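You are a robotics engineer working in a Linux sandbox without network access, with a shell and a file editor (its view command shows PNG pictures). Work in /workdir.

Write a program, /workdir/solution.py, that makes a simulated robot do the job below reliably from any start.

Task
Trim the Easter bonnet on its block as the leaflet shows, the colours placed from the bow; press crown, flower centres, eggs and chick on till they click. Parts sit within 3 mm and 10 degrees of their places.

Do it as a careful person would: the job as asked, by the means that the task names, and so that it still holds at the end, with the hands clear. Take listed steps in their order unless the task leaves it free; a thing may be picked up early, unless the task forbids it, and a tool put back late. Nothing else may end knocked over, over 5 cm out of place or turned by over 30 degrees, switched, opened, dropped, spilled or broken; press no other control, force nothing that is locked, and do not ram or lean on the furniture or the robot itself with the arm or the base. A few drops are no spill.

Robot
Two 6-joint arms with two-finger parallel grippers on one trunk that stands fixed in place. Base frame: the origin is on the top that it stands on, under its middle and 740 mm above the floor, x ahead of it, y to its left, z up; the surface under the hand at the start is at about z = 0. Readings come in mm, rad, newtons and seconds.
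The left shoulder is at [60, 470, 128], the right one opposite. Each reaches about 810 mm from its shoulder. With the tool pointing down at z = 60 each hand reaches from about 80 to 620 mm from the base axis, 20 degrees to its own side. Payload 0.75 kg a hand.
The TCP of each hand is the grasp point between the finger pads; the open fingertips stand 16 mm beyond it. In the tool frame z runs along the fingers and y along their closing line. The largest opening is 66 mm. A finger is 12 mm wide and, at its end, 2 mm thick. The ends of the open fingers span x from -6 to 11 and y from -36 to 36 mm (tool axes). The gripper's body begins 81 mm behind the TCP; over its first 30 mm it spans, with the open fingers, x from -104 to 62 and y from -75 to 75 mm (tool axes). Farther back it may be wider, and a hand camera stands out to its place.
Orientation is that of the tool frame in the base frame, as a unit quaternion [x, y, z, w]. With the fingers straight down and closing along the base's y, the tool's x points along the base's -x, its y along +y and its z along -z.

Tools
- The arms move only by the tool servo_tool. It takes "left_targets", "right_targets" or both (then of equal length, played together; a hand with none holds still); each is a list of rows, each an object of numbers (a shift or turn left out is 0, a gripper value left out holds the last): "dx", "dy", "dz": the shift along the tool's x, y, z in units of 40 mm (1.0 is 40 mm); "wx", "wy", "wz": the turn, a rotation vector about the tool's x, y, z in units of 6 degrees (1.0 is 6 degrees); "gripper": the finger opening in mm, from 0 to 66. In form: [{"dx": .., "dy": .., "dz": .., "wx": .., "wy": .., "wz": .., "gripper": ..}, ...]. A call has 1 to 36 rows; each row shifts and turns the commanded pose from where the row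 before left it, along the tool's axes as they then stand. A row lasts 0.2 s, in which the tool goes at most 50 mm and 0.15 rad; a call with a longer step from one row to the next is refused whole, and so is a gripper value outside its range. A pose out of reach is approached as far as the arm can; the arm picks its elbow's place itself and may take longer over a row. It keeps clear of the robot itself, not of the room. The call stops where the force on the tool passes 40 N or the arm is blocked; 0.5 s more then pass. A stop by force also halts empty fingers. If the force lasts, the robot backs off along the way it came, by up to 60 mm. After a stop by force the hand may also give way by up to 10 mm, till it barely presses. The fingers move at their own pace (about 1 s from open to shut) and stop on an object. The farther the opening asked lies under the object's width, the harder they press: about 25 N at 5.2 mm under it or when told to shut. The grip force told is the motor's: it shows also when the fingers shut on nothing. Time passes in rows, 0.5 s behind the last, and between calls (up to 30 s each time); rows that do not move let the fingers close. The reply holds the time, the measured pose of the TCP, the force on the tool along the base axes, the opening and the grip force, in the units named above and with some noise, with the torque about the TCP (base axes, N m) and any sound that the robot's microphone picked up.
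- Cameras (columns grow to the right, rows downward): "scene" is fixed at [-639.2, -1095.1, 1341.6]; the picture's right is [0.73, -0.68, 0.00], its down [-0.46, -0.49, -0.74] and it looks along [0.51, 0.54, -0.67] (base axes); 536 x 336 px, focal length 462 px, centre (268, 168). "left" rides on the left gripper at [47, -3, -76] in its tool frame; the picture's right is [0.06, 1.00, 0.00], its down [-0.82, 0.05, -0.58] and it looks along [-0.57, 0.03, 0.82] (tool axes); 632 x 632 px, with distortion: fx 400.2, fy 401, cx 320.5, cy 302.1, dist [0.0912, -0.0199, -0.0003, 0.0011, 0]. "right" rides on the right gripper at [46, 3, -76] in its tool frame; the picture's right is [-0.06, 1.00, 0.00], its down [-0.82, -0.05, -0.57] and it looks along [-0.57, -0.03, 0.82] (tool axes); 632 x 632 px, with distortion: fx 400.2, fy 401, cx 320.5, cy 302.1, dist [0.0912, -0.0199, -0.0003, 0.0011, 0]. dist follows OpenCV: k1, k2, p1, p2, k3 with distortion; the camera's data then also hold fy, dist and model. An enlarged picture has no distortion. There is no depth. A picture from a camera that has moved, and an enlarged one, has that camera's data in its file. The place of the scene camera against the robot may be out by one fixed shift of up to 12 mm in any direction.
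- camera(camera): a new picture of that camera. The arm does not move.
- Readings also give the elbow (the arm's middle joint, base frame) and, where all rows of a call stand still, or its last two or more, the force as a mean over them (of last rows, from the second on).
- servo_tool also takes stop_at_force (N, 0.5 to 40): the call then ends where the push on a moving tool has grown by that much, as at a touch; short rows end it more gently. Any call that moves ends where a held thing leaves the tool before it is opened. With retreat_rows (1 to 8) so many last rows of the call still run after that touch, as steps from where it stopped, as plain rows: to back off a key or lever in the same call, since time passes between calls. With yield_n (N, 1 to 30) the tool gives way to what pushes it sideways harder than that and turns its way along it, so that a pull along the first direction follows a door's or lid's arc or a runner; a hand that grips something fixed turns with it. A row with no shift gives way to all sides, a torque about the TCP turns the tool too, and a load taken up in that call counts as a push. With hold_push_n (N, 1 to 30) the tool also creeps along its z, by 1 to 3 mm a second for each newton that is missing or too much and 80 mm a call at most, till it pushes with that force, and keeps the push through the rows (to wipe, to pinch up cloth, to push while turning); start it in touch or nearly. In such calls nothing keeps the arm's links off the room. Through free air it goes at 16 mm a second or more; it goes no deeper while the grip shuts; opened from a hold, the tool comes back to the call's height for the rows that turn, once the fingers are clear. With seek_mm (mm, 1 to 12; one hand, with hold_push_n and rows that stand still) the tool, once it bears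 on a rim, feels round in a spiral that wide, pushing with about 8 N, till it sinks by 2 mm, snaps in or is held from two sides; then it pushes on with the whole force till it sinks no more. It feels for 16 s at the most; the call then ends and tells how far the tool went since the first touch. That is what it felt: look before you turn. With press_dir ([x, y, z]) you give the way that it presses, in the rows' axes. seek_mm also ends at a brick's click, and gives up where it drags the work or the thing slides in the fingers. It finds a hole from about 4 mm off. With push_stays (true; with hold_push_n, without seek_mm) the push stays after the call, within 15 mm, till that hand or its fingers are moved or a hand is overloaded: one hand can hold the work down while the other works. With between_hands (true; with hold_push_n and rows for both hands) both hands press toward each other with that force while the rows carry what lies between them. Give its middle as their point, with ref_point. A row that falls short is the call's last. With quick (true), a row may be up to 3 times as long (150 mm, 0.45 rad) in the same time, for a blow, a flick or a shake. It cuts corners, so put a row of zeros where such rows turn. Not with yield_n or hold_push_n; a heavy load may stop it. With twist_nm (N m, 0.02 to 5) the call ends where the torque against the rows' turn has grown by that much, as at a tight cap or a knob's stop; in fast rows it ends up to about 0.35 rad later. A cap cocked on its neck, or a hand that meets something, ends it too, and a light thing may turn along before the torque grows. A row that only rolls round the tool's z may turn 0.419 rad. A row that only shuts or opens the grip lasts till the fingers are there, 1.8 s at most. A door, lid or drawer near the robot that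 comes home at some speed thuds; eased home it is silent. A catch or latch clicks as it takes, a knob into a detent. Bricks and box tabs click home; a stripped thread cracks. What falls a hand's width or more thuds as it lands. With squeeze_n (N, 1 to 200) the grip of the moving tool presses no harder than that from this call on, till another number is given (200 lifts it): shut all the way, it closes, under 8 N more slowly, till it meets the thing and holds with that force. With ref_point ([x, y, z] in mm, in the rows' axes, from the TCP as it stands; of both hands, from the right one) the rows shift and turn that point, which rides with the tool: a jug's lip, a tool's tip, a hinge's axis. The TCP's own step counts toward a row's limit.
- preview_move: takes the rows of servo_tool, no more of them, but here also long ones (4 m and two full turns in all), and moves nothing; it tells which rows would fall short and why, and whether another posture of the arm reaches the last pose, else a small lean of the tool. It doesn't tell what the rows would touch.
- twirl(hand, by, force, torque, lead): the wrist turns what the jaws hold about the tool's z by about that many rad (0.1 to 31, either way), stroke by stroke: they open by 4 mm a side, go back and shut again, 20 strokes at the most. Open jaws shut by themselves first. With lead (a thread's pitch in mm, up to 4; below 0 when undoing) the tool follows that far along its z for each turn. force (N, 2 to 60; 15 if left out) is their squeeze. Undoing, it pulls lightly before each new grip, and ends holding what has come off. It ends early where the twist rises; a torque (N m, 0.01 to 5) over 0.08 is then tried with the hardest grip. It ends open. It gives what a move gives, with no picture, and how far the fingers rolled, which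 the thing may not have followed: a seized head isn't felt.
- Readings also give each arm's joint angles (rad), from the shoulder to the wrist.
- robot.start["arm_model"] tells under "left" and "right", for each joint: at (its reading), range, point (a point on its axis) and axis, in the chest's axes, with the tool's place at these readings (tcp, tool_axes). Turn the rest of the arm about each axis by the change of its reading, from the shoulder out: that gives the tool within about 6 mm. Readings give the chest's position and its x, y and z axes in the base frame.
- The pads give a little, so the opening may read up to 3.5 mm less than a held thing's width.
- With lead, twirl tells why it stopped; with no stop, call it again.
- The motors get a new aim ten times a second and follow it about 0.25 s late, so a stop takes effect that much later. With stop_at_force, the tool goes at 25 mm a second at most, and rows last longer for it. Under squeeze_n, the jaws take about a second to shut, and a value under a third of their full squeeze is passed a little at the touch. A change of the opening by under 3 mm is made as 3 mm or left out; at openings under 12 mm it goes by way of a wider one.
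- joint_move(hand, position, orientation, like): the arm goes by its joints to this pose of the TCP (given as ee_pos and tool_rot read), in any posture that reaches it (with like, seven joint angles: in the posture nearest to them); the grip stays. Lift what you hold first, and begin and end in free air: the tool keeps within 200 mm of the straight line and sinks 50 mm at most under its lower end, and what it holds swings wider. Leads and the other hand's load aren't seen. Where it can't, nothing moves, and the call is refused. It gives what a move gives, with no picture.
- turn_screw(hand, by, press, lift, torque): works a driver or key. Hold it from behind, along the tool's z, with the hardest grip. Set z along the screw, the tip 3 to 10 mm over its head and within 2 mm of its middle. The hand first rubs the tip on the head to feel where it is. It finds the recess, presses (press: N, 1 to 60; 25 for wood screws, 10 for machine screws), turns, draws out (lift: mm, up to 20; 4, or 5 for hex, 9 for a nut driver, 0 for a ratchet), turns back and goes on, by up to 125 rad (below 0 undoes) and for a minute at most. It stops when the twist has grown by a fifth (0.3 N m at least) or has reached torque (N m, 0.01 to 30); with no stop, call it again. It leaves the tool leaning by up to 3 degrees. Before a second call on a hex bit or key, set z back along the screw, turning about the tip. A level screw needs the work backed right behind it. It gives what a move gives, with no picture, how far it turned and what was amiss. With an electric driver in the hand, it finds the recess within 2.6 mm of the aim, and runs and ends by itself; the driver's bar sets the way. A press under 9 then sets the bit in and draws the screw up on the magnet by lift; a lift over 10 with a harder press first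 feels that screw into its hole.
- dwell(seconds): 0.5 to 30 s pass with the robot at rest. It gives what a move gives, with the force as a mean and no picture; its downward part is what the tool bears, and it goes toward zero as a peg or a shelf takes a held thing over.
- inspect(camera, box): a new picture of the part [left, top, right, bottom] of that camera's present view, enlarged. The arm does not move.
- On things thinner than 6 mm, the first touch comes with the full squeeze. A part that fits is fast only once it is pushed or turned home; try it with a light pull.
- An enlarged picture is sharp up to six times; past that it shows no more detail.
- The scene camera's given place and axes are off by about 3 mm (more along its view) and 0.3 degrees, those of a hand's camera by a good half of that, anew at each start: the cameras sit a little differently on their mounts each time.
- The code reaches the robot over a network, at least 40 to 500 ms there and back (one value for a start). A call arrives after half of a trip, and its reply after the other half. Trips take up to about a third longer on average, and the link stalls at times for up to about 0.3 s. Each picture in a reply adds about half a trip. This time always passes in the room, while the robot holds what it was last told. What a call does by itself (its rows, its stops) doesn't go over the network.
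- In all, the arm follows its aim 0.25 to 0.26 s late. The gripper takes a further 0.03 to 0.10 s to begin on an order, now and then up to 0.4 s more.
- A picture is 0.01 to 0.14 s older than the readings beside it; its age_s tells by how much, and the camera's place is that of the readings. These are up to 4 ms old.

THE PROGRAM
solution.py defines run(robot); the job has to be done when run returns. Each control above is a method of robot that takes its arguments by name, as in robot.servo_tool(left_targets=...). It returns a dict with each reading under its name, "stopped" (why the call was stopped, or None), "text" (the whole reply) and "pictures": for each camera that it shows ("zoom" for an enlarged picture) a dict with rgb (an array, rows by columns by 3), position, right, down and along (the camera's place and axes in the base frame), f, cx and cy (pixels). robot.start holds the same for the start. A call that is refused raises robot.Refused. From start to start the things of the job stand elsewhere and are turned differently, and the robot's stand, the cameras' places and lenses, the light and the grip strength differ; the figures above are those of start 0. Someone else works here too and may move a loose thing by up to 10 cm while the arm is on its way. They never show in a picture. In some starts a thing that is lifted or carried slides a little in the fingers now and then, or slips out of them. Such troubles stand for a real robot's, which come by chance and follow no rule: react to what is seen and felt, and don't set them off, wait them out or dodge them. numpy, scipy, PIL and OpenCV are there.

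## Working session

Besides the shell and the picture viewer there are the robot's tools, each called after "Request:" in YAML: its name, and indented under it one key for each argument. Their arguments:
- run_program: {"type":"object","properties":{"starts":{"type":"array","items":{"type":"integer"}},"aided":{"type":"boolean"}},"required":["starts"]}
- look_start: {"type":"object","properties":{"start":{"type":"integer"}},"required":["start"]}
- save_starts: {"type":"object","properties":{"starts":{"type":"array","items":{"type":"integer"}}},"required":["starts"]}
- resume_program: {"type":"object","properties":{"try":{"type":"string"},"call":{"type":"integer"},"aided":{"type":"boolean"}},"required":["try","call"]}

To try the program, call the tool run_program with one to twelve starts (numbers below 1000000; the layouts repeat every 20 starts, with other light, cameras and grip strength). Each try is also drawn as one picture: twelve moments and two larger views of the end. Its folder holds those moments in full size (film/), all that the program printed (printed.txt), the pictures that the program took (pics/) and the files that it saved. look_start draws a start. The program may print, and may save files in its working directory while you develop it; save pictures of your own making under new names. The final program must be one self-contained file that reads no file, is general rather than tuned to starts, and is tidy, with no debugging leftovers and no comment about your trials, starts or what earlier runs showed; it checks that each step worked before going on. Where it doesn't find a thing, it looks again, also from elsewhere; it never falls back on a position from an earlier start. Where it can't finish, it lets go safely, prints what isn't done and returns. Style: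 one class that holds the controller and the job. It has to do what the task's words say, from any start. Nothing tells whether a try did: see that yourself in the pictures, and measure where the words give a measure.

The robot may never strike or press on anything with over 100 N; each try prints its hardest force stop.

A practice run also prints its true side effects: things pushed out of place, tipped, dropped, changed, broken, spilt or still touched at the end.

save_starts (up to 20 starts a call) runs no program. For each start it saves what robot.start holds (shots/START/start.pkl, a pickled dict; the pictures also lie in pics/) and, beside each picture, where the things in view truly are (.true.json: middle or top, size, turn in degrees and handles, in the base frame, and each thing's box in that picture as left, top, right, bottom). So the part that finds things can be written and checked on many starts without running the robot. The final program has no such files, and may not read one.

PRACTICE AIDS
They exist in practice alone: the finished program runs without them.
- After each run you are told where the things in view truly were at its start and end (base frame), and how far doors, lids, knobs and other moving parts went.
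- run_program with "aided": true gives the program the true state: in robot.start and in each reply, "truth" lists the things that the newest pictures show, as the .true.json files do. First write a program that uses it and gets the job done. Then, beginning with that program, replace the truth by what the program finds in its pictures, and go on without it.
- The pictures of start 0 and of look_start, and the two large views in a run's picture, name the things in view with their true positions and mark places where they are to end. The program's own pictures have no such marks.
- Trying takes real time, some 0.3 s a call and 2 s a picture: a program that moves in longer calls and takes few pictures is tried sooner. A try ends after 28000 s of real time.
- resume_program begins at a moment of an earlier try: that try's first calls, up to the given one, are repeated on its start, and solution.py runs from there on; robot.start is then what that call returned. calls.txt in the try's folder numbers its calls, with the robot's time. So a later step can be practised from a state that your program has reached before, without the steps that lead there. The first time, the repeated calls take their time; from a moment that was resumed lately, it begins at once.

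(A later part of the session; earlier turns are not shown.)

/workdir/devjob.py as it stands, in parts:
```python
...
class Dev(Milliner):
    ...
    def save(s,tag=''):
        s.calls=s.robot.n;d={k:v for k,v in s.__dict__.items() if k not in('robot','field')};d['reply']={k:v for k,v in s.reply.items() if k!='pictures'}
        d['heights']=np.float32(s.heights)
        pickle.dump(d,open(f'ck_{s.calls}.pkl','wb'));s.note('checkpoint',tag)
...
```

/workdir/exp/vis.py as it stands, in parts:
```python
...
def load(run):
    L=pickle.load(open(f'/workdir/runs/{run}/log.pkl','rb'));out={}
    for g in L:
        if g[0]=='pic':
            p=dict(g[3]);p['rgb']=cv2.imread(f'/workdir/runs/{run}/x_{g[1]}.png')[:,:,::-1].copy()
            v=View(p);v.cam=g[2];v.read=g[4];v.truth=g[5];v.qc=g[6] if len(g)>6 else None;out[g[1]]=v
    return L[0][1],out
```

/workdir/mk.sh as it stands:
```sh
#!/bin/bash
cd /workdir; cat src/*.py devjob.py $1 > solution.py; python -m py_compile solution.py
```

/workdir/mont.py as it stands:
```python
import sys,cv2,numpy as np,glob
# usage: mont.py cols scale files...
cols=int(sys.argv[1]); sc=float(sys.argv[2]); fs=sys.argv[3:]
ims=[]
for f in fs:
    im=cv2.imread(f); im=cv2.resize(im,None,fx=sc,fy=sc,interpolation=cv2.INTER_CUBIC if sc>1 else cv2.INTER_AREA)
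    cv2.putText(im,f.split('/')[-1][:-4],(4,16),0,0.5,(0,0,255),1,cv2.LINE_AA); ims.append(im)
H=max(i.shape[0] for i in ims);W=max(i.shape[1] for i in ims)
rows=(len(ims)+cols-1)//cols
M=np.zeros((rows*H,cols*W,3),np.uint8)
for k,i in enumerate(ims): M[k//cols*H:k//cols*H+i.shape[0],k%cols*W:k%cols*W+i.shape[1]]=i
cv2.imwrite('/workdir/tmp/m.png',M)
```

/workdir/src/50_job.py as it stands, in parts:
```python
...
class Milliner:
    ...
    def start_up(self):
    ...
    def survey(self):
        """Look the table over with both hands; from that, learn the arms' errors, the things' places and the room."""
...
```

View /workdir/runs/042_start0/film.png

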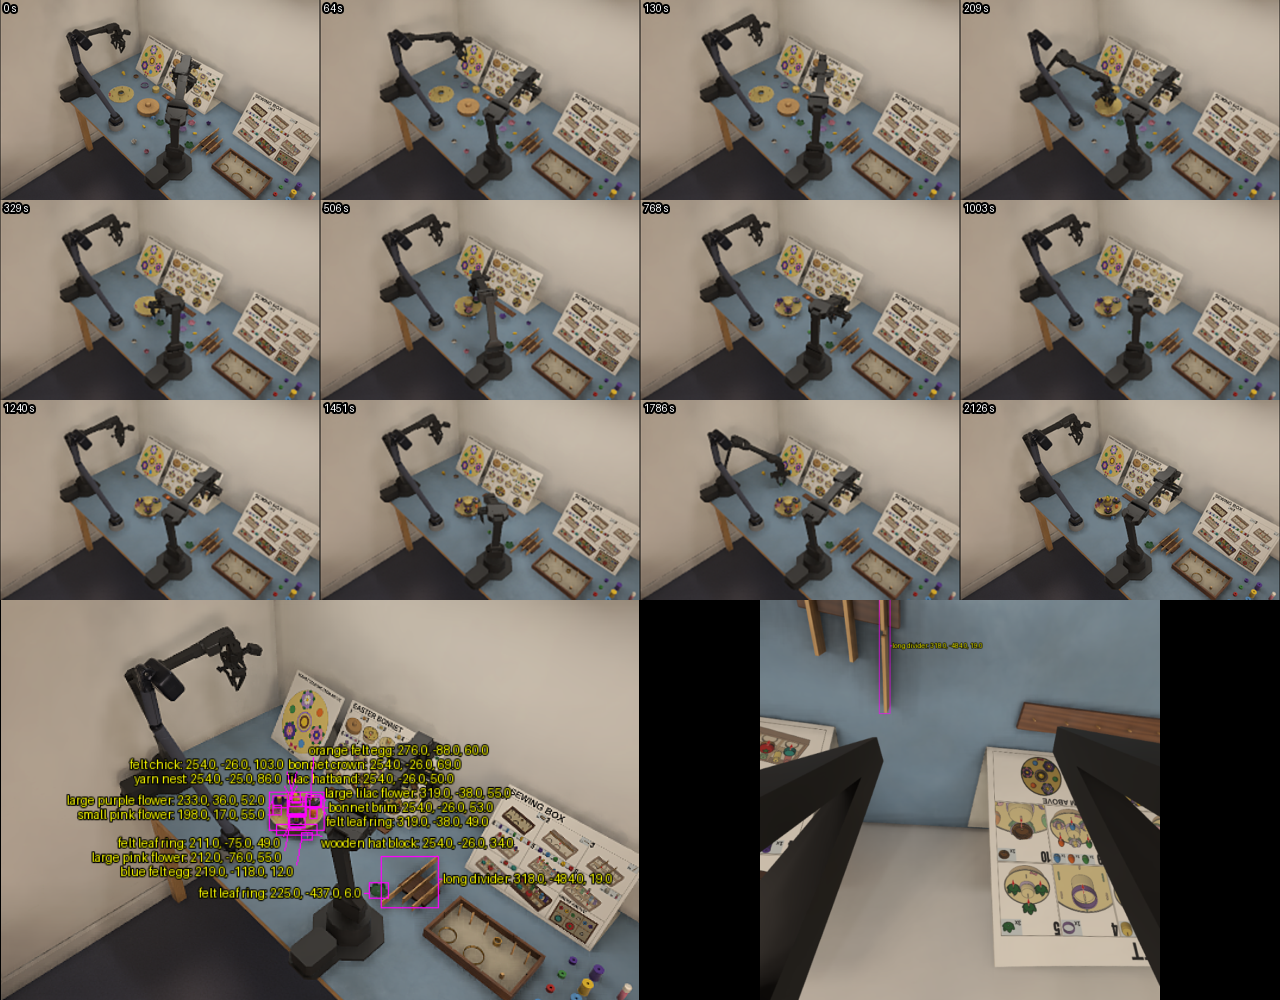

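```bash
cd /workdir && grep -E "MISHAP|FAILED|seated|move |found|TEXT|not down|Error" runs/042_start2/printed.txt | cut -c1-200
```

```text
[54 142s r] move (('brim', 'straw'), None) ('brim', 'straw') 2.63 True 0.39 [214.8  351.94  -0.36]
[88 216s l] seated True False
[88 216s l] move (('crown', 'straw'), None) ('crown', 'straw') 1.22 True 0.19 [486.51 404.22   0.01]
  [122] TEXT ['heard: snap'] ['heard']
[126 285s l] seated True True
[126 285s l] move (('band', 'lilac'), None) ('band', 'lilac') 2.89 True 0.12 [444.64 234.91  -0.27]
[157 334s l] seated True False
[157 334s l] move (('leaf', 'green'), 80) ('leaf', 'green') 2.96 True 0.54 [189.9  -81.57  -0.11]
[197 409s l] seated True False
[197 409s l] move (('leaf', 'green'), 200) ('leaf', 'green') 2.93 True 0.56 [  97.56 -149.98    0.03]
  [250] TEXT ['stopped in row 5 (right hand): the held thing left the tool; the commanded pose is now the measured one'] []
[250 518s r] MISHAP stopped in row 5 (right hand): the held thing left the tool; the commanded pose is now the measured one ('leaf', 'green') [270.6   39.39  66.43]
[256 531s r] found ('leaf', 'green') 0.36 1 [300.55 101.67  74.14] 79.14
[258 538s r] found ('leaf', 'green') 0.45 2 [276.42  46.91  57.11] 48.08
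[258 538s r] move (('leaf', 'green'), 200) ('leaf', 'green') 8.66 True 0.19 [ 244.95 -296.45   -0.19]
[300 619s r] seated False False
[300 619s r] move (('leaf', 'green'), 320) ('leaf', 'green') 9.14 True 30.83 [276.42  46.91  57.11]
[307 639s r] found ('leaf', 'green') 0.75 1 [296.45  26.72  43.11] 0.85
[309 646s r] found ('leaf', 'green') 0.95 2 [296.47  26.65  43.39] 0.86
FAILED (('leaf', 'green'), 320) Traceback (most recent call last):
AttributeError: 'types.SimpleNamespace' object has no attribute 'seating'
[309 646s r] move (('large', 'pink'), 80) ('large', 'pink') 9.3 False 0.45 [ 421.2  -301.72   -0.25]
  [323] TEXT ['stopped in row 22 (right hand): the held thing left the tool; the commanded pose is now the measured one'] []
[323 676s r] MISHAP stopped in row 22 (right hand): the held thing left the tool; the commanded pose is now the measured one ('large', 'pink') [178.57 -77.42  65.85]
[328 684s r] found ('large', 'pink') 0.9 1 [ 223.07 -128.61    0.39] 0.15
[330 690s r] found ('large', 'pink') 1.26 2 [ 223.29 -128.81   -0.5 ] 0.65
[330 690s r] move (('large', 'pink'), 80) ('large', 'pink') 4.77 True 23.01 [ 223.29 -128.81   -0.5 ]
[374 776s l] seated False False
[374 776s l] move (('large', 'lilac'), 200) ('large', 'lilac') 5.64 True 12.0 [ 331.62 -257.53    0.07]
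FAILED (('large', 'lilac'), 200) ening, **options)
[438 903s r] move (('large', 'purple'), 320) ('large', 'purple') 2.45 True 12.0 [168.82  32.12   0.03]
[478 985s l] seated False False
[478 985s l] move (('small', 'purple'), 80) ('small', 'purple') 4.55 True 23.01 [ 189.33 -153.18   -0.59]
[499 1024s l] move (('small', 'purple'), 80) ('small', 'purple') 1.23 True 0.11 [167.86 147.92   8.06]
[557 1124s l] seated False False
[557 1124s l] move (('small', 'white'), 200) ('small', 'white') 5.38 True 0.26 [ 152.42 -340.57   -0.13]
[615 1239s r] seated True False
[615 1239s r] move (('small', 'pink'), 320) ('small', 'pink') 8.95 False 0.54 [ 341.97 -126.15   -0.49]
[639 1280s r] move (('small', 'pink'), 320) ('small', 'pink') 1.75 True 0.63 [189.26 -19.9    1.66]
  [662] TEXT ['stopped in row 9 (left hand): the held thing left the tool; the commanded pose is now the measured one'] []
[662 1330s l] MISHAP stopped in row 9 (left hand): the held thing left the tool; the commanded pose is now the measured one ('small', 'pink') [396.23 103.48  99.24]
[667 1343s l] found ('small', 'pink') 0.52 1 [395.12 103.76  60.55] 93.01
[669 1352s l] found ('small', 'pink') 0.65 2 [395.04 104.14  61.52] 92.17
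[671 1360s l] move (('small', 'pink'), 320) ('small', 'pink') 20.68 False 45.07 [395.1  103.42  60.75]
[700 1414s l] found ('small', 'pink') 0.45 3 [347.41 119.5   47.06] 113.38
FAILED (('small', 'pink'), 320) Traceback (most recent call last):
AttributeError: 'types.SimpleNamespace' object has no attribute 'seating'
[703 1435s r] move (('centre', 'gold'), 80) ('centre', 'gold') 13.46 False 41.0 [ 329.85 -169.3     4.78]
[728 1498s r] move (('centre', 'gold'), 80) ('centre', 'gold') 1.41 True 2.59 [160.2   69.41   1.44]
  [757] TEXT ['heard: snap'] ['heard']
[762 1568s l] seated True True
[765 1585s r] move (('centre', 'gold'), 200) ('centre', 'gold') 13.49 False 41.0 [ 286.64 -164.14    4.87]
[791 1645s r] move (('centre', 'gold'), 200) ('centre', 'gold') 2.21 True 1.81 [217.26 -64.76   2.69]
[827 1716s r] move (('centre', 'gold'), 200) ('centre', 'gold') 2.23 True 2.37 [142.9  -80.8    1.59]
[831 1741s r] move (('centre', 'gold'), 200) ('centre', 'gold') 13.13 False 41.0 [135.78 -78.73   6.5 ]
[855 1795s r] move (('centre', 'gold'), 200) ('centre', 'gold') 2.17 True 2.4 [264.32 -98.5    0.35]
  [903] TEXT ['heard: snap'] ['heard']
[907 1882s r] seated True True
[909 1888s r] move (('centre', 'gold'), 320) ('centre', 'gold') 28.71 False 34.04 [535.84 -22.68   6.33]
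[939 1953s r] move (('centre', 'gold'), 320) ('centre', 'gold') 14.09 False 34.0 [162.69  64.33   5.95]
[967 2025s l] move (('centre', 'gold'), 320) ('centre', 'gold') 1.42 True 2.95 [325.02 247.53   3.71]
FAILED (('centre', 'gold'), 320) Traceback (most recent call last):
    raise RuntimeError("tries")
RuntimeError: tries
```

```bash
cd /workdir && awk -F'[][ ]' '$2>=197 && $2<=310' runs/042_start2/printed.txt | cut -c1-200
```

```text
[197 409s l] bonnet 0.98 159.0 [ 0.    0.1   0.04 -0.06  0.1  -0.92] 40.26
[197 409s l] seat leaf 0.93 0.98 [-1.92  1.14  1.32  0.01 -0.33  0.82]
[197 409s l] seated True False
[197 409s l] checkpoint 
[197 409s l] move (('leaf', 'green'), 200) ('leaf', 'green') 2.93 True 0.56 [  97.56 -149.98    0.03]
[201 428s r] refit leaf [0.93 0.93] [ 0.72 -0.78 -0.18 -0.7   0.2   0.18] 1.0 0
[204 435s r] settled 1 [-0.28  0.06 -1.41]
[205 435s r] refit leaf [0.89 0.89] [ 0.23 -0.18  0.28  0.    0.08 -0.06] 1.0 0
[208 439s r] refit leaf [0.87 0.87] [-0.19 -0.07  0.16  0.1   0.04  0.01] 0.97 0
[213 449s r] gripped leaf -0.36 53.3 0.9 [ 0.81 -0.85 -0.32]
[215 452s r] hold 0.83 0.98 [-1.76  0.09  2.1  -0.44 -2.31 -0.27] 51.8
[217 456s r] hold 0.73 0.97 [-0.33 -0.01  0.85 -0.22 -0.81 -0.07] 51.1
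[217 456s r] bonnet 0.96 77.0 [  1.54  -0.6   -0.68   0.1    0.02 -12.94] 39.58
[220 461s r] hold 0.75 0.97 [-0.01  0.01  0.05 -0.12 -0.14 -0.05] 51.1
[220 461s r] bonnet 0.98 132.0 [ 0.12  0.02  0.15 -0.04  0.1  -0.47] 39.73
[226 475s r] settled 4 [-0.23 -0.08 -1.12]
[231 480s r] searched
[231 480s r] hold 0.64 0.96 [ -1.69  -0.18  -1.43   0.49 -15.88   0.57] 51.4
[231 480s r] entered [ 0.9   1.42  2.08 -2.24 14.45 -0.4 ] [3.1, 4.1, 4.3]
[234 485s r] hold 0.63 0.97 [-0.13  0.01 -0.25  0.18 -0.89  0.15] 51.1
[234 485s r] bonnet 0.96 80.0 [ -0.44  -0.25  -0.14   0.1    0.02 -19.84] 39.59
[237 490s r] hold 0.64 0.97 [ 0.04  0.01 -0.02  0.07  0.39  0.02] 51.1
[237 490s r] bonnet 0.96 130.0 [-0.01  0.01  0.1   0.34 -0.52 12.6 ] 39.69
[246 513s r] settled 6 [-0.77  0.26  0.05]
[249 516s r] hold 0.51 0.97 [-0.76 -0.07 -0.35 -0.13 -3.84  0.2 ] 51.1
[249 516s r] entered [ 0.3   1.02  3.72  0.51  3.14 -0.43] [-0.3, 0.0, 4.6]
[250 518s r] MISHAP stopped in row 5 (right hand): the held thing left the tool; the commanded pose is now the measured one ('leaf', 'green') [270.6   39.39  66.43]
[251 518s r] searched
[251 518s r] hold 0.18 0.92 [-5.16 -1.97  0.98  0.97 13.22 -2.05] 45.5
[256 531s r] found ('leaf', 'green') 0.36 1 [300.55 101.67  74.14] 79.14
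[258 538s r] found ('leaf', 'green') 0.45 2 [276.42  46.91  57.11] 48.08
[258 538s r] move (('leaf', 'green'), 200) ('leaf', 'green') 8.66 True 0.19 [ 244.95 -296.45   -0.19]
[260 546s r] refit leaf [0.92 0.91] [-0.92 -1.79 -0.32  0.08  0.13 -0.12] 1.0 0
[264 556s r] settled 2 [ 0.7   0.33 -0.12]
[265 556s r] refit leaf [0.88 0.88] [ 0.12 -0.48 -0.03  0.09  0.22  0.03] 1.0 0
[269 560s r] refit leaf [0.86 0.86] [ 0.04 -0.18  0.08 -0.    0.04  0.04] 0.97 0
[274 571s r] gripped leaf -1.61 54.4 1.9 [1.21 3.37 2.59]
[276 573s r] searched
[276 573s r] hold 0.73 0.98 [-2.54  0.15  3.03 -0.54 -3.19 -0.05] 52.5
[276 573s r] route 404 395
[278 580s r] hold 0.69 0.97 [ 0.12  0.05 -0.08 -0.16  0.28 -0.21] 51.1
[278 580s r] bonnet 0.92 55.0 [-0.42  0.38 -0.23 -0.3   0.54 -6.58] 39.47
[281 585s r] hold 0.68 0.97 [-0.   -0.02 -0.15 -0.19  0.24  0.22] 51.1
[281 585s r] bonnet 0.91 140.0 [-0.15 -0.31  0.16  0.17 -0.07  0.41] 39.63
[290 606s r] settled 6 [ 0.25 -2.06 -2.15]
[292 607s r] hold 0.75 0.98 [ 0.38 -0.02 -0.37 -0.58  1.8   0.06] 50.3
[292 607s r] entered [-1.84 -1.31  2.91  0.07  0.67 -0.55] [4.4, 13.0, 2.6]
[296 613s r] lowered 1.97 [-0.28  0.39  1.97  1.25  0.13 -0.93] [2.9, 5.2, 5.5]
[300 619s r] bonnet 0.9 130.0 [  0.27   1.19   0.26  -0.02   0.12 -11.2 ] 39.89
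[300 619s r] seat leaf 0.09 0.79 [ 0.72 -1.31  0.01  1.05  0.11 -1.32]
[300 619s r] seated False False
[300 619s r] checkpoint 
[300 619s r] move (('leaf', 'green'), 320) ('leaf', 'green') 9.14 True 30.83 [276.42  46.91  57.11]
[303 628s r] refit leaf [0.1  0.14] [ -5.56   1.85 -15.36   1.92 -49.66  53.62] 1.0 0
[305 637s r] refit leaf [0.11 0.19] [  1.84   5.16 -16.96   8.2  -50.22  66.18] 1.0 0
[307 639s r] found ('leaf', 'green') 0.75 1 [296.45  26.72  43.11] 0.85
[309 646s r] found ('leaf', 'green') 0.95 2 [296.47  26.65  43.39] 0.86
[309 646s r] plan [inf inf]
[309 646s r] plan [inf 9.3]
[309 646s r] move (('large', 'pink'), 80) ('large', 'pink') 9.3 False 0.45 [ 421.2  -301.72   -0.25]
```

```bash
cd /workdir && grep -E "MISHAP|FAILED|seated|move |found|TEXT|not down|Error" runs/042_start3/printed.txt | cut -c1-200; awk -F'[][ ]' '$2>=400 && $2<=440' runs/042_start3/printed.txt | cut -c1-200
```

```text
[54 136s r] move (('brim', 'straw'), None) ('brim', 'straw') 2.04 True 0.16 [306.91 363.31   0.34]
[86 207s l] seated True False
[86 207s l] move (('crown', 'straw'), None) ('crown', 'straw') 1.33 True 0.01 [466.67 188.79  -0.32]
  [114] TEXT ['heard: snap'] ['heard']
[119 262s l] seated True True
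[119 262s l] move (('band', 'lilac'), None) ('band', 'lilac') 2.91 True 0.02 [481.   276.17  -0.15]
[151 313s l] seated True False
[151 313s l] move (('leaf', 'green'), 80) ('leaf', 'green') 1.96 True 0.15 [108.8   18.04   0.41]
[184 373s l] seated True False
[184 373s l] move (('leaf', 'green'), 200) ('leaf', 'green') 2.29 True 0.39 [253.9  -20.     0.18]
[218 436s l] seated True False
[218 436s l] move (('leaf', 'green'), 320) ('leaf', 'green') 10.13 False 12.0 [ 246.91 -229.55   -0.24]
[241 483s r] move (('leaf', 'green'), 320) ('leaf', 'green') 2.09 True 1.35 [156.99  79.13   8.05]
[272 542s l] seated True False
[272 542s l] move (('large', 'pink'), 80) ('large', 'pink') 4.36 True 23.0 [ 380.31 -105.51    0.3 ]
[303 596s r] seated True False
[303 596s r] move (('large', 'lilac'), 200) ('large', 'lilac') 9.2 False 12.01 [ 354.56 -188.87   -0.25]
[324 636s r] move (('large', 'lilac'), 200) ('large', 'lilac') 1.51 True 0.49 [158.87  77.28   4.75]
[360 706s l] seated True False
[360 706s l] move (('large', 'purple'), 320) ('large', 'purple') 2.33 True 0.03 [338.25 -26.02  -0.29]
[398 773s l] seated True False
[398 773s l] move (('small', 'purple'), 80) ('small', 'purple') 1.77 True 0.03 [ 91.41 -83.35  -0.37]
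[432 832s l] seated False False
[432 832s l] move (('small', 'white'), 200) ('small', 'white') 2.73 True 12.06 [420.45  -9.02   0.31]
[438 844s l] found ('small', 'white') 0.33 1 [538.79  41.17  23.15] 92.07
[440 852s l] found ('small', 'white') 0.33 1 [538.79  41.17  23.15] 92.07
[443 863s l] found ('small', 'white') 0.5 3 [ 536.43 -171.18    9.7 ] 49.24
FAILED (('small', 'white'), 200) Traceback (most recent call last):
AttributeError: 'types.SimpleNamespace' object has no attribute 'seating'
[443 863s l] move (('small', 'pink'), 320) ('small', 'pink') 1.62 True 0.28 [157.73 -65.38   0.28]
[448 885s r] move (('small', 'pink'), 320) ('small', 'pink') 1.93 True 0.27 [157.85 -65.94   0.48]
[454 914s r] move (('small', 'pink'), 320) ('small', 'pink') 1.92 True 0.24 [157.89 -65.8    0.2 ]
[460 943s r] move (('small', 'pink'), 320) ('small', 'pink') 1.92 True 0.23 [157.84 -65.68   0.23]
[466 972s r] move (('small', 'pink'), 320) ('small', 'pink') 1.92 True 0.17 [157.95 -65.8    0.  ]
[472 1002s r] move (('small', 'pink'), 320) ('small', 'pink') 1.92 True 0.24 [157.99 -65.54   0.36]
[478 1031s r] move (('small', 'pink'), 320) ('small', 'pink') 1.93 True 0.39 [157.93 -65.3    0.11]
[484 1060s r] move (('small', 'pink'), 320) ('small', 'pink') 1.92 True 0.11 [157.92 -65.98   0.24]
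[490 1089s r] move (('small', 'pink'), 320) ('small', 'pink') 1.92 True 0.09 [157.84 -65.82   0.26]
[496 1119s r] move (('small', 'pink'), 320) ('small', 'pink') 1.92 True 0.12 [157.99 -65.85   0.18]
FAILED (('small', 'pink'), 320) Traceback (most recent call last):
    raise RuntimeError("tries")
RuntimeError: tries
[504 1165s r] move (('centre', 'gold'), 80) ('centre', 'gold') 11.25 True 56.0 [ 495.23 -216.66    4.35]
  [544] TEXT ['heard: snap'] ['heard']
[548 1244s r] seated True True
[566 1308s r] found ('centre', 'gold') 0.56 3 [433.73 270.92   6.8 ] 84.25
[566 1308s r] move (('centre', 'gold'), 200) ('centre', 'gold') 15.77 False 34.0 [433.73 270.92   6.8 ]
[587 1377s r] found ('centre', 'gold') 0.58 3 [433.53 270.7    7.02] 84.0
[641 1535s r] found ('centre', 'gold') 0.65 4 [430.21 265.97  14.01] 120.26
FAILED (('centre', 'gold'), 200) Traceback (most recent call last):
AttributeError: 'types.SimpleNamespace' object has no attribute 'seating'
[707 1727s r] MISHAP the gold centre is nowhere to be seen None [ 416.04 -177.26  261.58]
[711 1746s l] move (('centre', 'gold'), 320) ('centre', 'gold') 13.46 False 34.0 [502.6  355.89   8.97]
[732 1823s l] found ('centre', 'gold') 0.44 3 [501.84 356.93   9.21] 100.05
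[732 1823s l] move (('centre', 'gold'), 320) ('centre', 'gold') 18.45 False 56.0 [501.84 356.93   9.21]
  [741] TEXT ['stopped in row 9 (left hand): the force on the tool passed its limit at 40 N (the readings are from after the stop); the commanded pose is now the measured one'] ['stops so far']
[741 1850s l] MISHAP stopped in row 9 (left hand): the force on the tool passed its limit at 40 N (the readings are from after the stop); the commanded pose is now the measured one None [483.62 336.68
[744 1867s l] move (('centre', 'gold'), 320) ('centre', 'gold') 19.6 False 0.0 [482.02 366.16   7.25]
[750 1891s l] move (('centre', 'gold'), 320) ('centre', 'gold') 13.54 False 41.0 [492.45 343.73   6.91]
FAILED (('centre', 'gold'), 320) Traceback (most recent call last):
AttributeError: 'types.SimpleNamespace' object has no attribute 'seating'
[400 779s l] refit small [0.72 0.72] [-0.62  0.06  0.57 -0.29  0.03  0.06] 1.0 0
[405 790s l] settled 3 [ 0.22  0.64 -1.83]
[406 790s l] refit small [0.71 0.71] [-0.26  0.14  0.5   0.28  0.25 -0.04] 1.0 0
[412 796s l] refit small [0.67 0.67] [-0.03  0.16 -0.17 -0.25  0.08 -0.11] 1.0 0
[413 797s l] gripped small -0.39 31.2 32.7 [ 0.16 -1.17 -3.19]
[415 800s l] hold 0.83 0.79 [ 0.21  0.28 -0.3  -0.03  0.19 -0.16] 31.2
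[415 800s l] route 363 354
[417 806s l] searched
[417 806s l] hold 0.69 0.78 [-0.08 -0.05  0.01  0.32 -0.35 -0.01] 31.2
[417 806s l] bonnet 0.96 64.0 [-0.2  -0.97  0.06  0.13  0.03  0.13] 40.4
[420 810s l] hold 0.74 0.8 [ 0.14  0.08 -0.18 -0.35  0.24 -0.  ] 31.2
[420 810s l] bonnet 0.97 186.0 [-0.21 -0.17 -0.05  0.16 -0.06 -0.22] 40.35
[423 816s l] settled 1 [ 0.04 -0.02 -0.94]
[426 819s l] hold 0.72 0.79 [ 0.01  0.04 -0.17 -0.16 -0.21  0.25] 31.2
[426 819s l] entered [-0.14  0.04  0.04 -0.65 -0.5  -0.24] [0.1, -0.2, 2.5]
[428 822s l] lowered 3.41 [ 0.57 -0.58  3.41 -1.15 -0.8  -0.3 ] [-1.6, 3.4, 12.8]
[432 832s l] bonnet 0.97 131.0 [-0.81  0.15  0.12 -0.1  -0.01  1.41] 40.47
[432 832s l] seat small 0.06 0.26 [ 0.03 -1.32 -0.62  0.39  0.01  3.58]
[432 832s l] seated False False
[432 832s l] checkpoint 
[432 832s l] move (('small', 'white'), 200) ('small', 'white') 2.73 True 12.06 [420.45  -9.02   0.31]
[434 838s l] refit small [0.18 0.05] [-0.66  0.93  0.51  0.19 -0.21 -0.75] 0.98 1
[436 841s l] refit small [0.06] [-0.4   0.6   0.21  0.16 -0.02 -0.4 ] 1.0 1
[438 844s l] found ('small', 'white') 0.33 1 [538.79  41.17  23.15] 92.07
[440 852s l] found ('small', 'white') 0.33 1 [538.79  41.17  23.15] 92.07
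```

```bash
cd /workdir && python mont.py 3 0.7 runs/042_start2/d_{217,220,231,234,237,249}.jpg && cp tmp/m.png tmp/m1.png && python mont.py 3 0.7 runs/042_start3/d_{412,420,426,432,434,438}.jpg && cp tmp/m.png tmp/m2.png
```

```text
(no output)
```

View /workdir/tmp/m1.png

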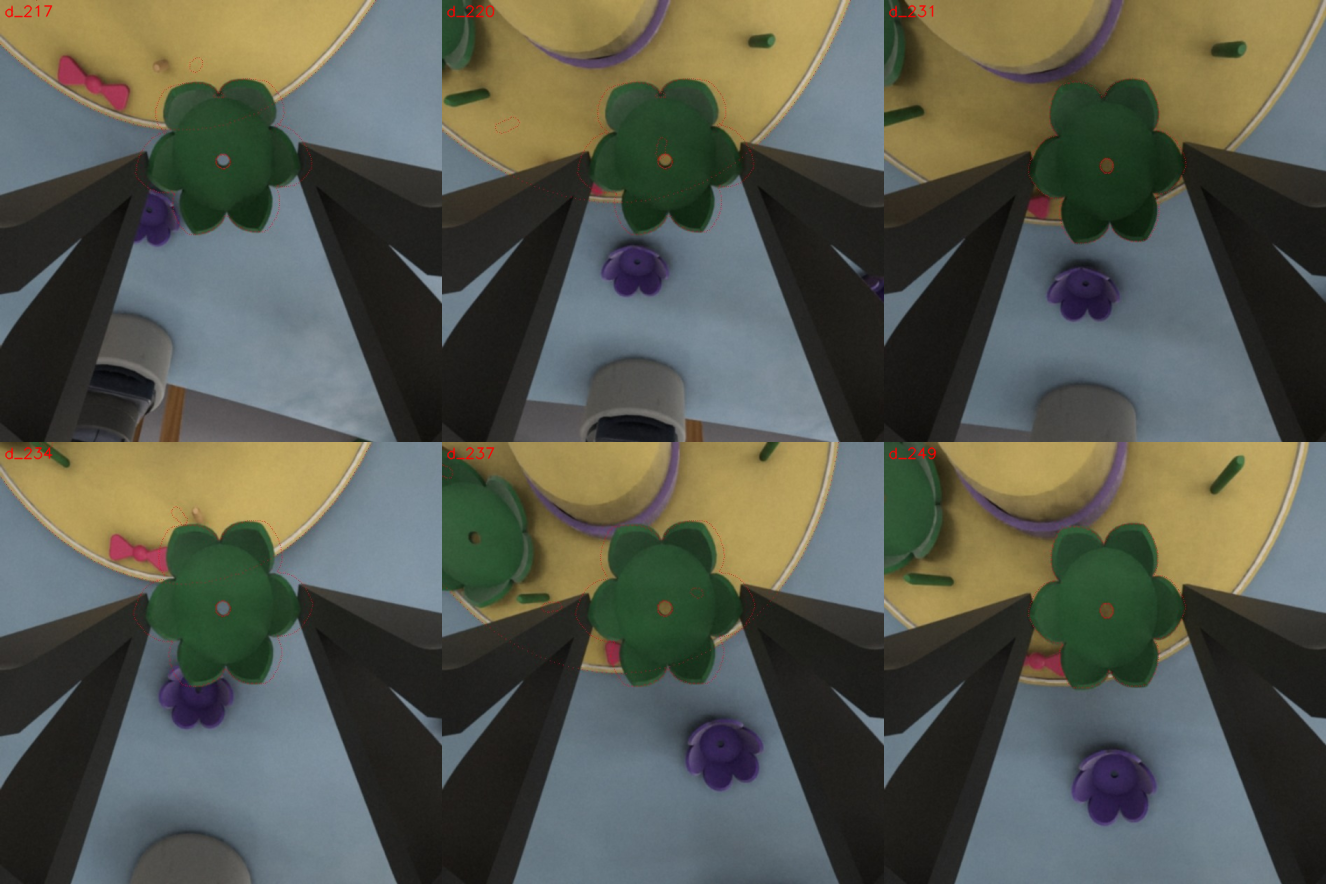

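View /workdir/tmp/m2.png

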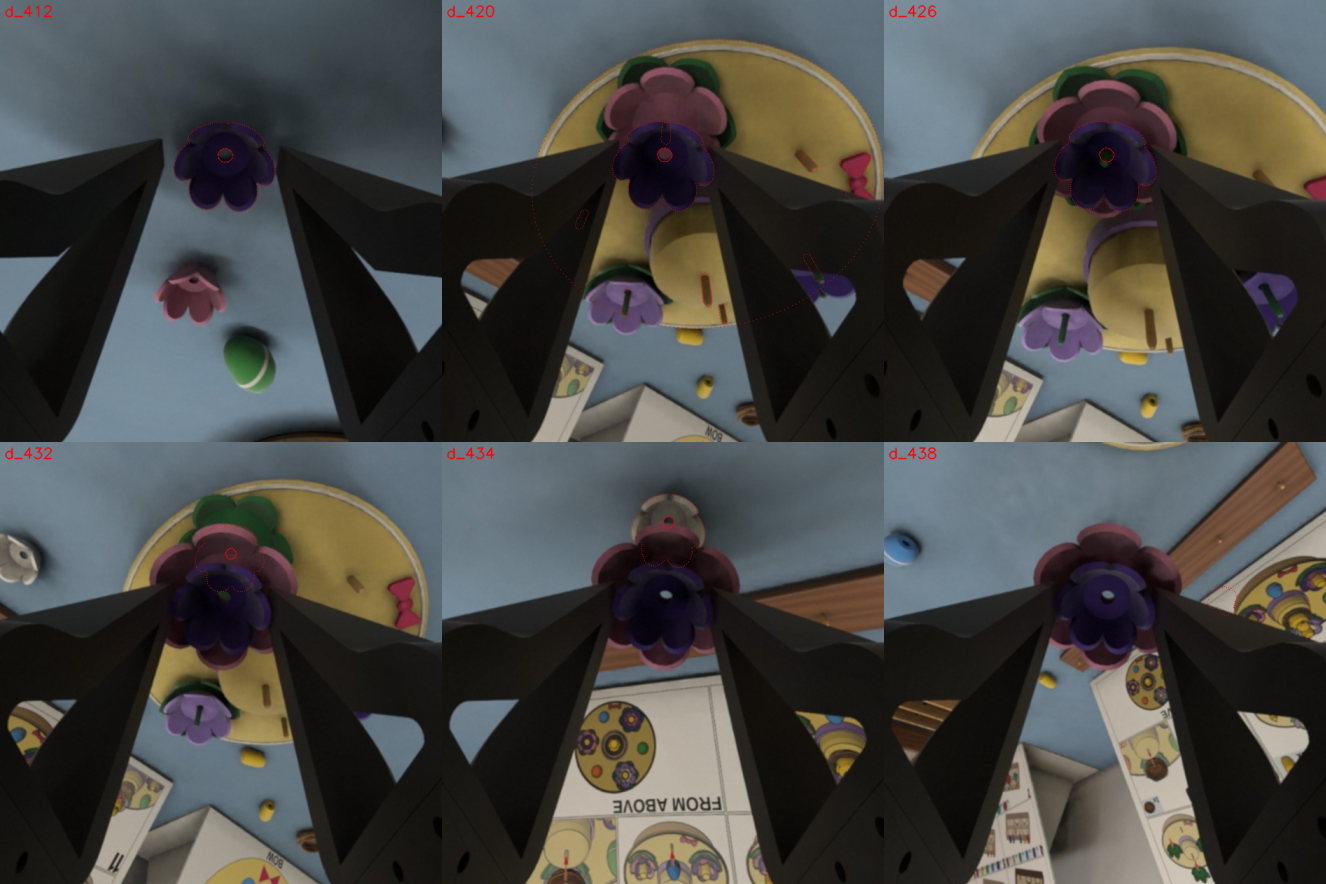

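```bash
cd /workdir && awk -F'[][ ]' '$2>=54 && $2<=197' runs/042_start2/printed.txt | grep -E "bonnet|brim|seat" | cut -c1-200; ls runs/042_start2/d_*.jpg | sed 's/.*d_//; s/.jpg//' | sort -n | head -20 | tr '\n' ' '; cat runs/042_start2/calls.txt | head -3
```

```text
[54 142s r] move (('brim', 'straw'), None) ('brim', 'straw') 2.63 True 0.39 [214.8  351.94  -0.36]
[57 167s l] refit brim [0.92 0.92] [-0.8   0.58  0.95  0.04 -0.32 -0.1 ] 0.83 0
[60 172s l] refit brim [0.9  0.88] [-0.41  0.33 -0.15 -0.1  -0.03 -0.08] 0.53 0
[63 177s l] refit brim [0.87 0.9 ] [ 1.88 -2.76 -1.31  0.5   0.54  0.12] 0.48 1
[64 179s l] gripped brim 0.69 46.6 22.4 [ 1.05 -1.35  0.37]
[88 216s l] bonnet 0.96 100.0 [-1.47  2.79 -1.11  1.95  0.58 15.22] 40.03
[88 216s l] seated True False
[103 248s l] bonnet 0.96 67.0 [ 0.58 -1.3   0.28  0.28  0.09 14.09] 40.31
[106 251s l] bonnet 0.92 127.0 [ 0.25  0.83 -0.18 -0.57  0.22  0.7 ] 40.13
[126 285s l] bonnet 0.95 87.0 [ 0.1  -0.21  0.14  0.27 -0.26  1.29] 40.28
[126 285s l] seat crown 0.98 0.99 [-0.05 -0.04  0.23  0.24 -0.12  0.52]
[126 285s l] seated True True
[140 307s l] bonnet 0.96 87.0 [-0.01 -0.28  0.02  0.18 -0.1  -4.71] 40.3
[143 312s l] bonnet 0.88 159.0 [ 0.12  0.44 -0.36 -0.2   0.18  0.13] 39.94
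[157 334s l] bonnet 0.93 87.0 [ 0.48 -1.22  0.3   0.02 -0.06  3.29] 40.24
[157 334s l] seat band 0.92 0.74 [-0.18  0.33 -0.41  0.4   0.24  0.8 ]
[157 334s l] seated True False
[182 384s l] bonnet 0.94 68.0 [ -0.4    0.32   0.02   0.1   -0.11 -14.11] 40.26
[185 389s l] bonnet 0.98 186.0 [-0.28  0.02 -0.04 -0.02 -0.17 13.39] 40.22
[197 409s l] bonnet 0.98 159.0 [ 0.    0.1   0.04 -0.06  0.1  -0.92] 40.26
[197 409s l] seat leaf 0.93 0.98 [-1.92  1.14  1.32  0.01 -0.33  0.82]
[197 409s l] seated True False
57 60 63 66 68 71 80 88 91 95 98 101 103 106 118 126 128 132 135 138 1 1.3 s joint_move
2 3.4 s joint_move
3 5.0 s servo_tool
```

```bash
cd /workdir && python mont.py 3 0.7 runs/042_start2/d_{57,60,63,66,80,88}.jpg; awk -F'[][ ]' '$2>=63 && $2<=88' runs/042_start2/printed.txt | cut -c1-200; python - <<'E'
import json
for s in (2,):
    t=json.load(open(f'/workdir/shots/{s}/pics/000_scene.true.json'))
    for x in (t if isinstance(t,list) else t.get('things',t)):
        if 'brim' in str(x) : print(x)
E
```

```text
[63 177s l] refit brim [0.87 0.9 ] [ 1.88 -2.76 -1.31  0.5   0.54  0.12] 0.48 1
[64 179s l] gripped brim 0.69 46.6 22.4 [ 1.05 -1.35  0.37]
[66 181s l] hold 0.87 0.99 [ 1.44  0.14 -0.2  -0.44 -0.98  0.12] 46.6
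[68 187s l] hold 0.86 0.9 [-0.32 -0.   -0.1  -0.18  0.58 -0.49] 46.6
[71 190s l] hold 0.89 0.9 [-0.68  0.32  0.71  0.14 -0.14 -0.31] 46.6
[76 201s l] settled 3 [ 0.45 -0.02  1.05]
[80 205s l] hold 0.86 0.9 [-0.07  0.74  0.73  0.36 -0.44 -0.34] 46.6
[80 205s l] entered [-0.05  0.38 -1.31 -1.46 -0.38  0.45] [0.0, -1.6, 2.2]
[84 210s l] lowered -0.31 [ 0.39 -0.58 -0.31 -2.05 -0.32  0.31] [1.8, -1.8, 14.2]
[88 216s l] bonnet 0.96 100.0 [-1.47  2.79 -1.11  1.95  0.58 15.22] 40.03
[88 216s l] seated True False
[88 216s l] checkpoint 
[88 216s l] move (('crown', 'straw'), None) ('crown', 'straw') 1.22 True 0.19 [486.51 404.22   0.01]
{'name': 'bonnet brim', 'centre': [220.0, 348.0, 13.0], 'size': [190.0, 190.0, 26.0], 'yaw': -92.0, 'tilt': 0, 'foot_top_z': [0.0, 27.0], 'box': [177, 238, 257, 316]}
```

View /workdir/tmp/m.png

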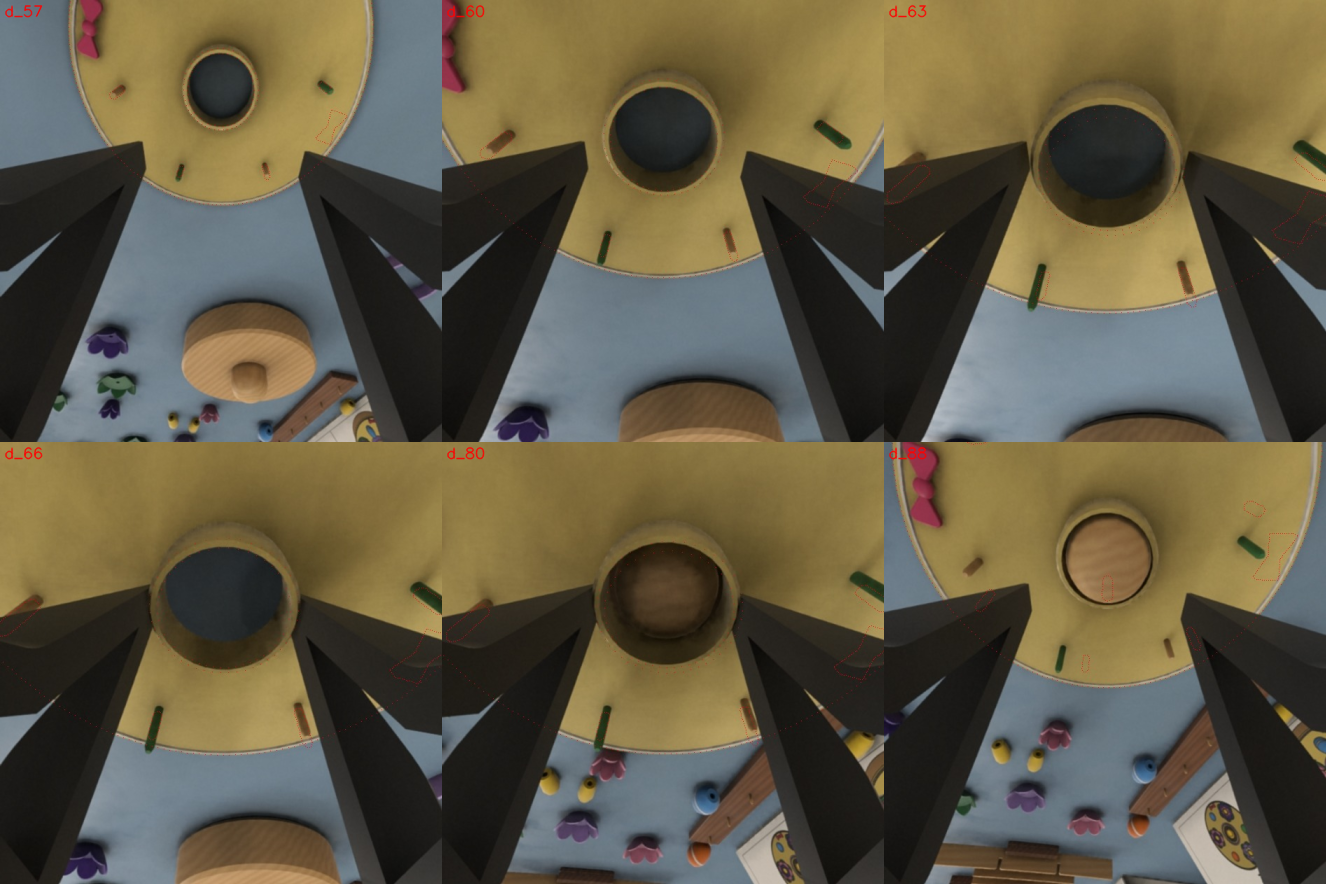

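```bash
cd /workdir && for d in runs/*; do echo -n "$(basename $d):$(ls $d/pics 2>/dev/null | wc -l) "; done; echo; ls runs/042_start2/pics | head -8; cat runs/042_start2/pics/$(ls runs/042_start2/pics | grep json | head -3 | tail -1); ls tmp exp
```

```text
002_start1:6 003_start1:22 004_start1:24 005_start1:32 006_start1:58 007_start1:6 007_start13:6 008_start1:50 008_start13:50 008_start15:50 008_start5:50 009_start10:160 009_start16:148 010_start0:54 010_start1:54 010_start2:54 010_start3:54 010_start4:54 010_start5:54 010_start6:54 010_start7:54 010_start8:54 010_start9:54 011_start7:8 011_start8:8 012_start7:6 013_start10:58 014_start1:54 014_start4:54 015_start1:26 016_start1:0 017_start1:54 018_start1:114 019_start1:0 020_start1:6 020_start5:6 021_start1:6 021_start4:6 022_start2:6 023_start1:6 024_start2:6 025_start2:6 026_start2:6 026_start23:6 027_start2:6 027_start23:6 028_start2:6 029_start1:60 030_start1:74 031_start1:70 032_start1:104 033_start1:38 034_start1:16 035_start1:18 036_start1:20 037_start1:74 038_start1:32 039_start1:76 040_start1:42 041_start1:2 042_start0:544 042_start2:514 042_start3:472 
000_left.json
000_left.png
000_right.json
000_right.png
000_scene.json
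000_scene.png
005_left.json
005_left.png
{"position": [-83.7, 507.9, 924.4], "right": [-0.7467, -0.6652, 0.0], "down": [-0.5461, 0.613, -0.5709], "along": [0.3798, -0.4263, -0.821], "f": 388.1, "cx": 268.0, "cy": 168.0, "age_s": 0.043}exp:
base.py
e1.py
e10.py
e11.py
e12.py
e13.py
e14.py
e15.py
e16.py
e17.py
e18.py
e19.py
e2.py
e20.py
e21.py
e22.py
e23.py
e3.py
e4.py
e5.py
e6.py
e7.py
e8.py
e9.py
full.py
r.py
vis.py
x.py

tmp:
a.py
a.txt
b.txt
best_009_start10.pkl
best_010_start0.pkl
best_010_start1.pkl
best_010_start2.pkl
best_010_start3.pkl
best_010_start4.pkl
best_010_start5.pkl
best_010_start6.pkl
best_010_start7.pkl
best_010_start8.pkl
best_010_start9.pkl
c2_009_start10.pkl
c2_010_start0.pkl
c2_010_start1.pkl
c2_010_start2.pkl
c2_010_start3.pkl
c2_010_start4.pkl
c2_010_start5.pkl
c2_010_start6.pkl
c2_010_start7.pkl
c2_010_start8.pkl
c2_010_start9.pkl
cal.pkl
cal.py
cal010_0.pkl
cal010_8.pkl
cal2.py
cal3.py
cal_009_start10.pkl
cal_010_start0.pkl
cal_010_start1.pkl
cal_010_start2.pkl
cal_010_start3.pkl
cal_010_start4.pkl
cal_010_start5.pkl
cal_010_start6.pkl
cal_010_start7.pkl
cal_010_start8.pkl
cal_010_start9.pkl
col.py
fr.py
fr2.py
fr3.py
g1.py
g2.py
geo.json
h_010_start0.pkl
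h_010_start1.pkl
h_010_start2.pkl
h_010_start3.pkl
h_010_start4.pkl
h_010_start5.pkl
h_010_start6.pkl
h_010_start7.pkl
h_010_start8.pkl
h_010_start9.pkl
k.py
ld.py
ld2.py
m.png
m0.png
m1.png
m2.png
o.py
p1.py
rd.py
src_old
t1.py
t2.py
t3.py
t4.py
t5.py
t6.py
t7.py
t8.py
t9.py
```

```bash
cd /workdir && cat > exp/sv.py <<'E'
class Dev2(Dev):
    def picture(s):
        p=Dev.picture(s)
        s.raw.append((s.hand,{k:x for k,x in p.items() if k!='rgb'},cv2.imencode('.png',p['rgb'])[1],s.robot.truth))
        return p
def run(robot):
    t0=time.time();m=Dev2(robot);m.raw=[];m.start_up();m.survey()
    pickle.dump(dict(raw=m.raw,start={k:v for k,v in robot.start.items()}),open('raw.pkl','wb'));del m.raw
    m.save('survey')
    print('END',len(m.things),round(time.time()-t0),'s real',round(time.process_time()),'s cpu')
E
./mk.sh exp/sv.py
```

```text
(no output)
```

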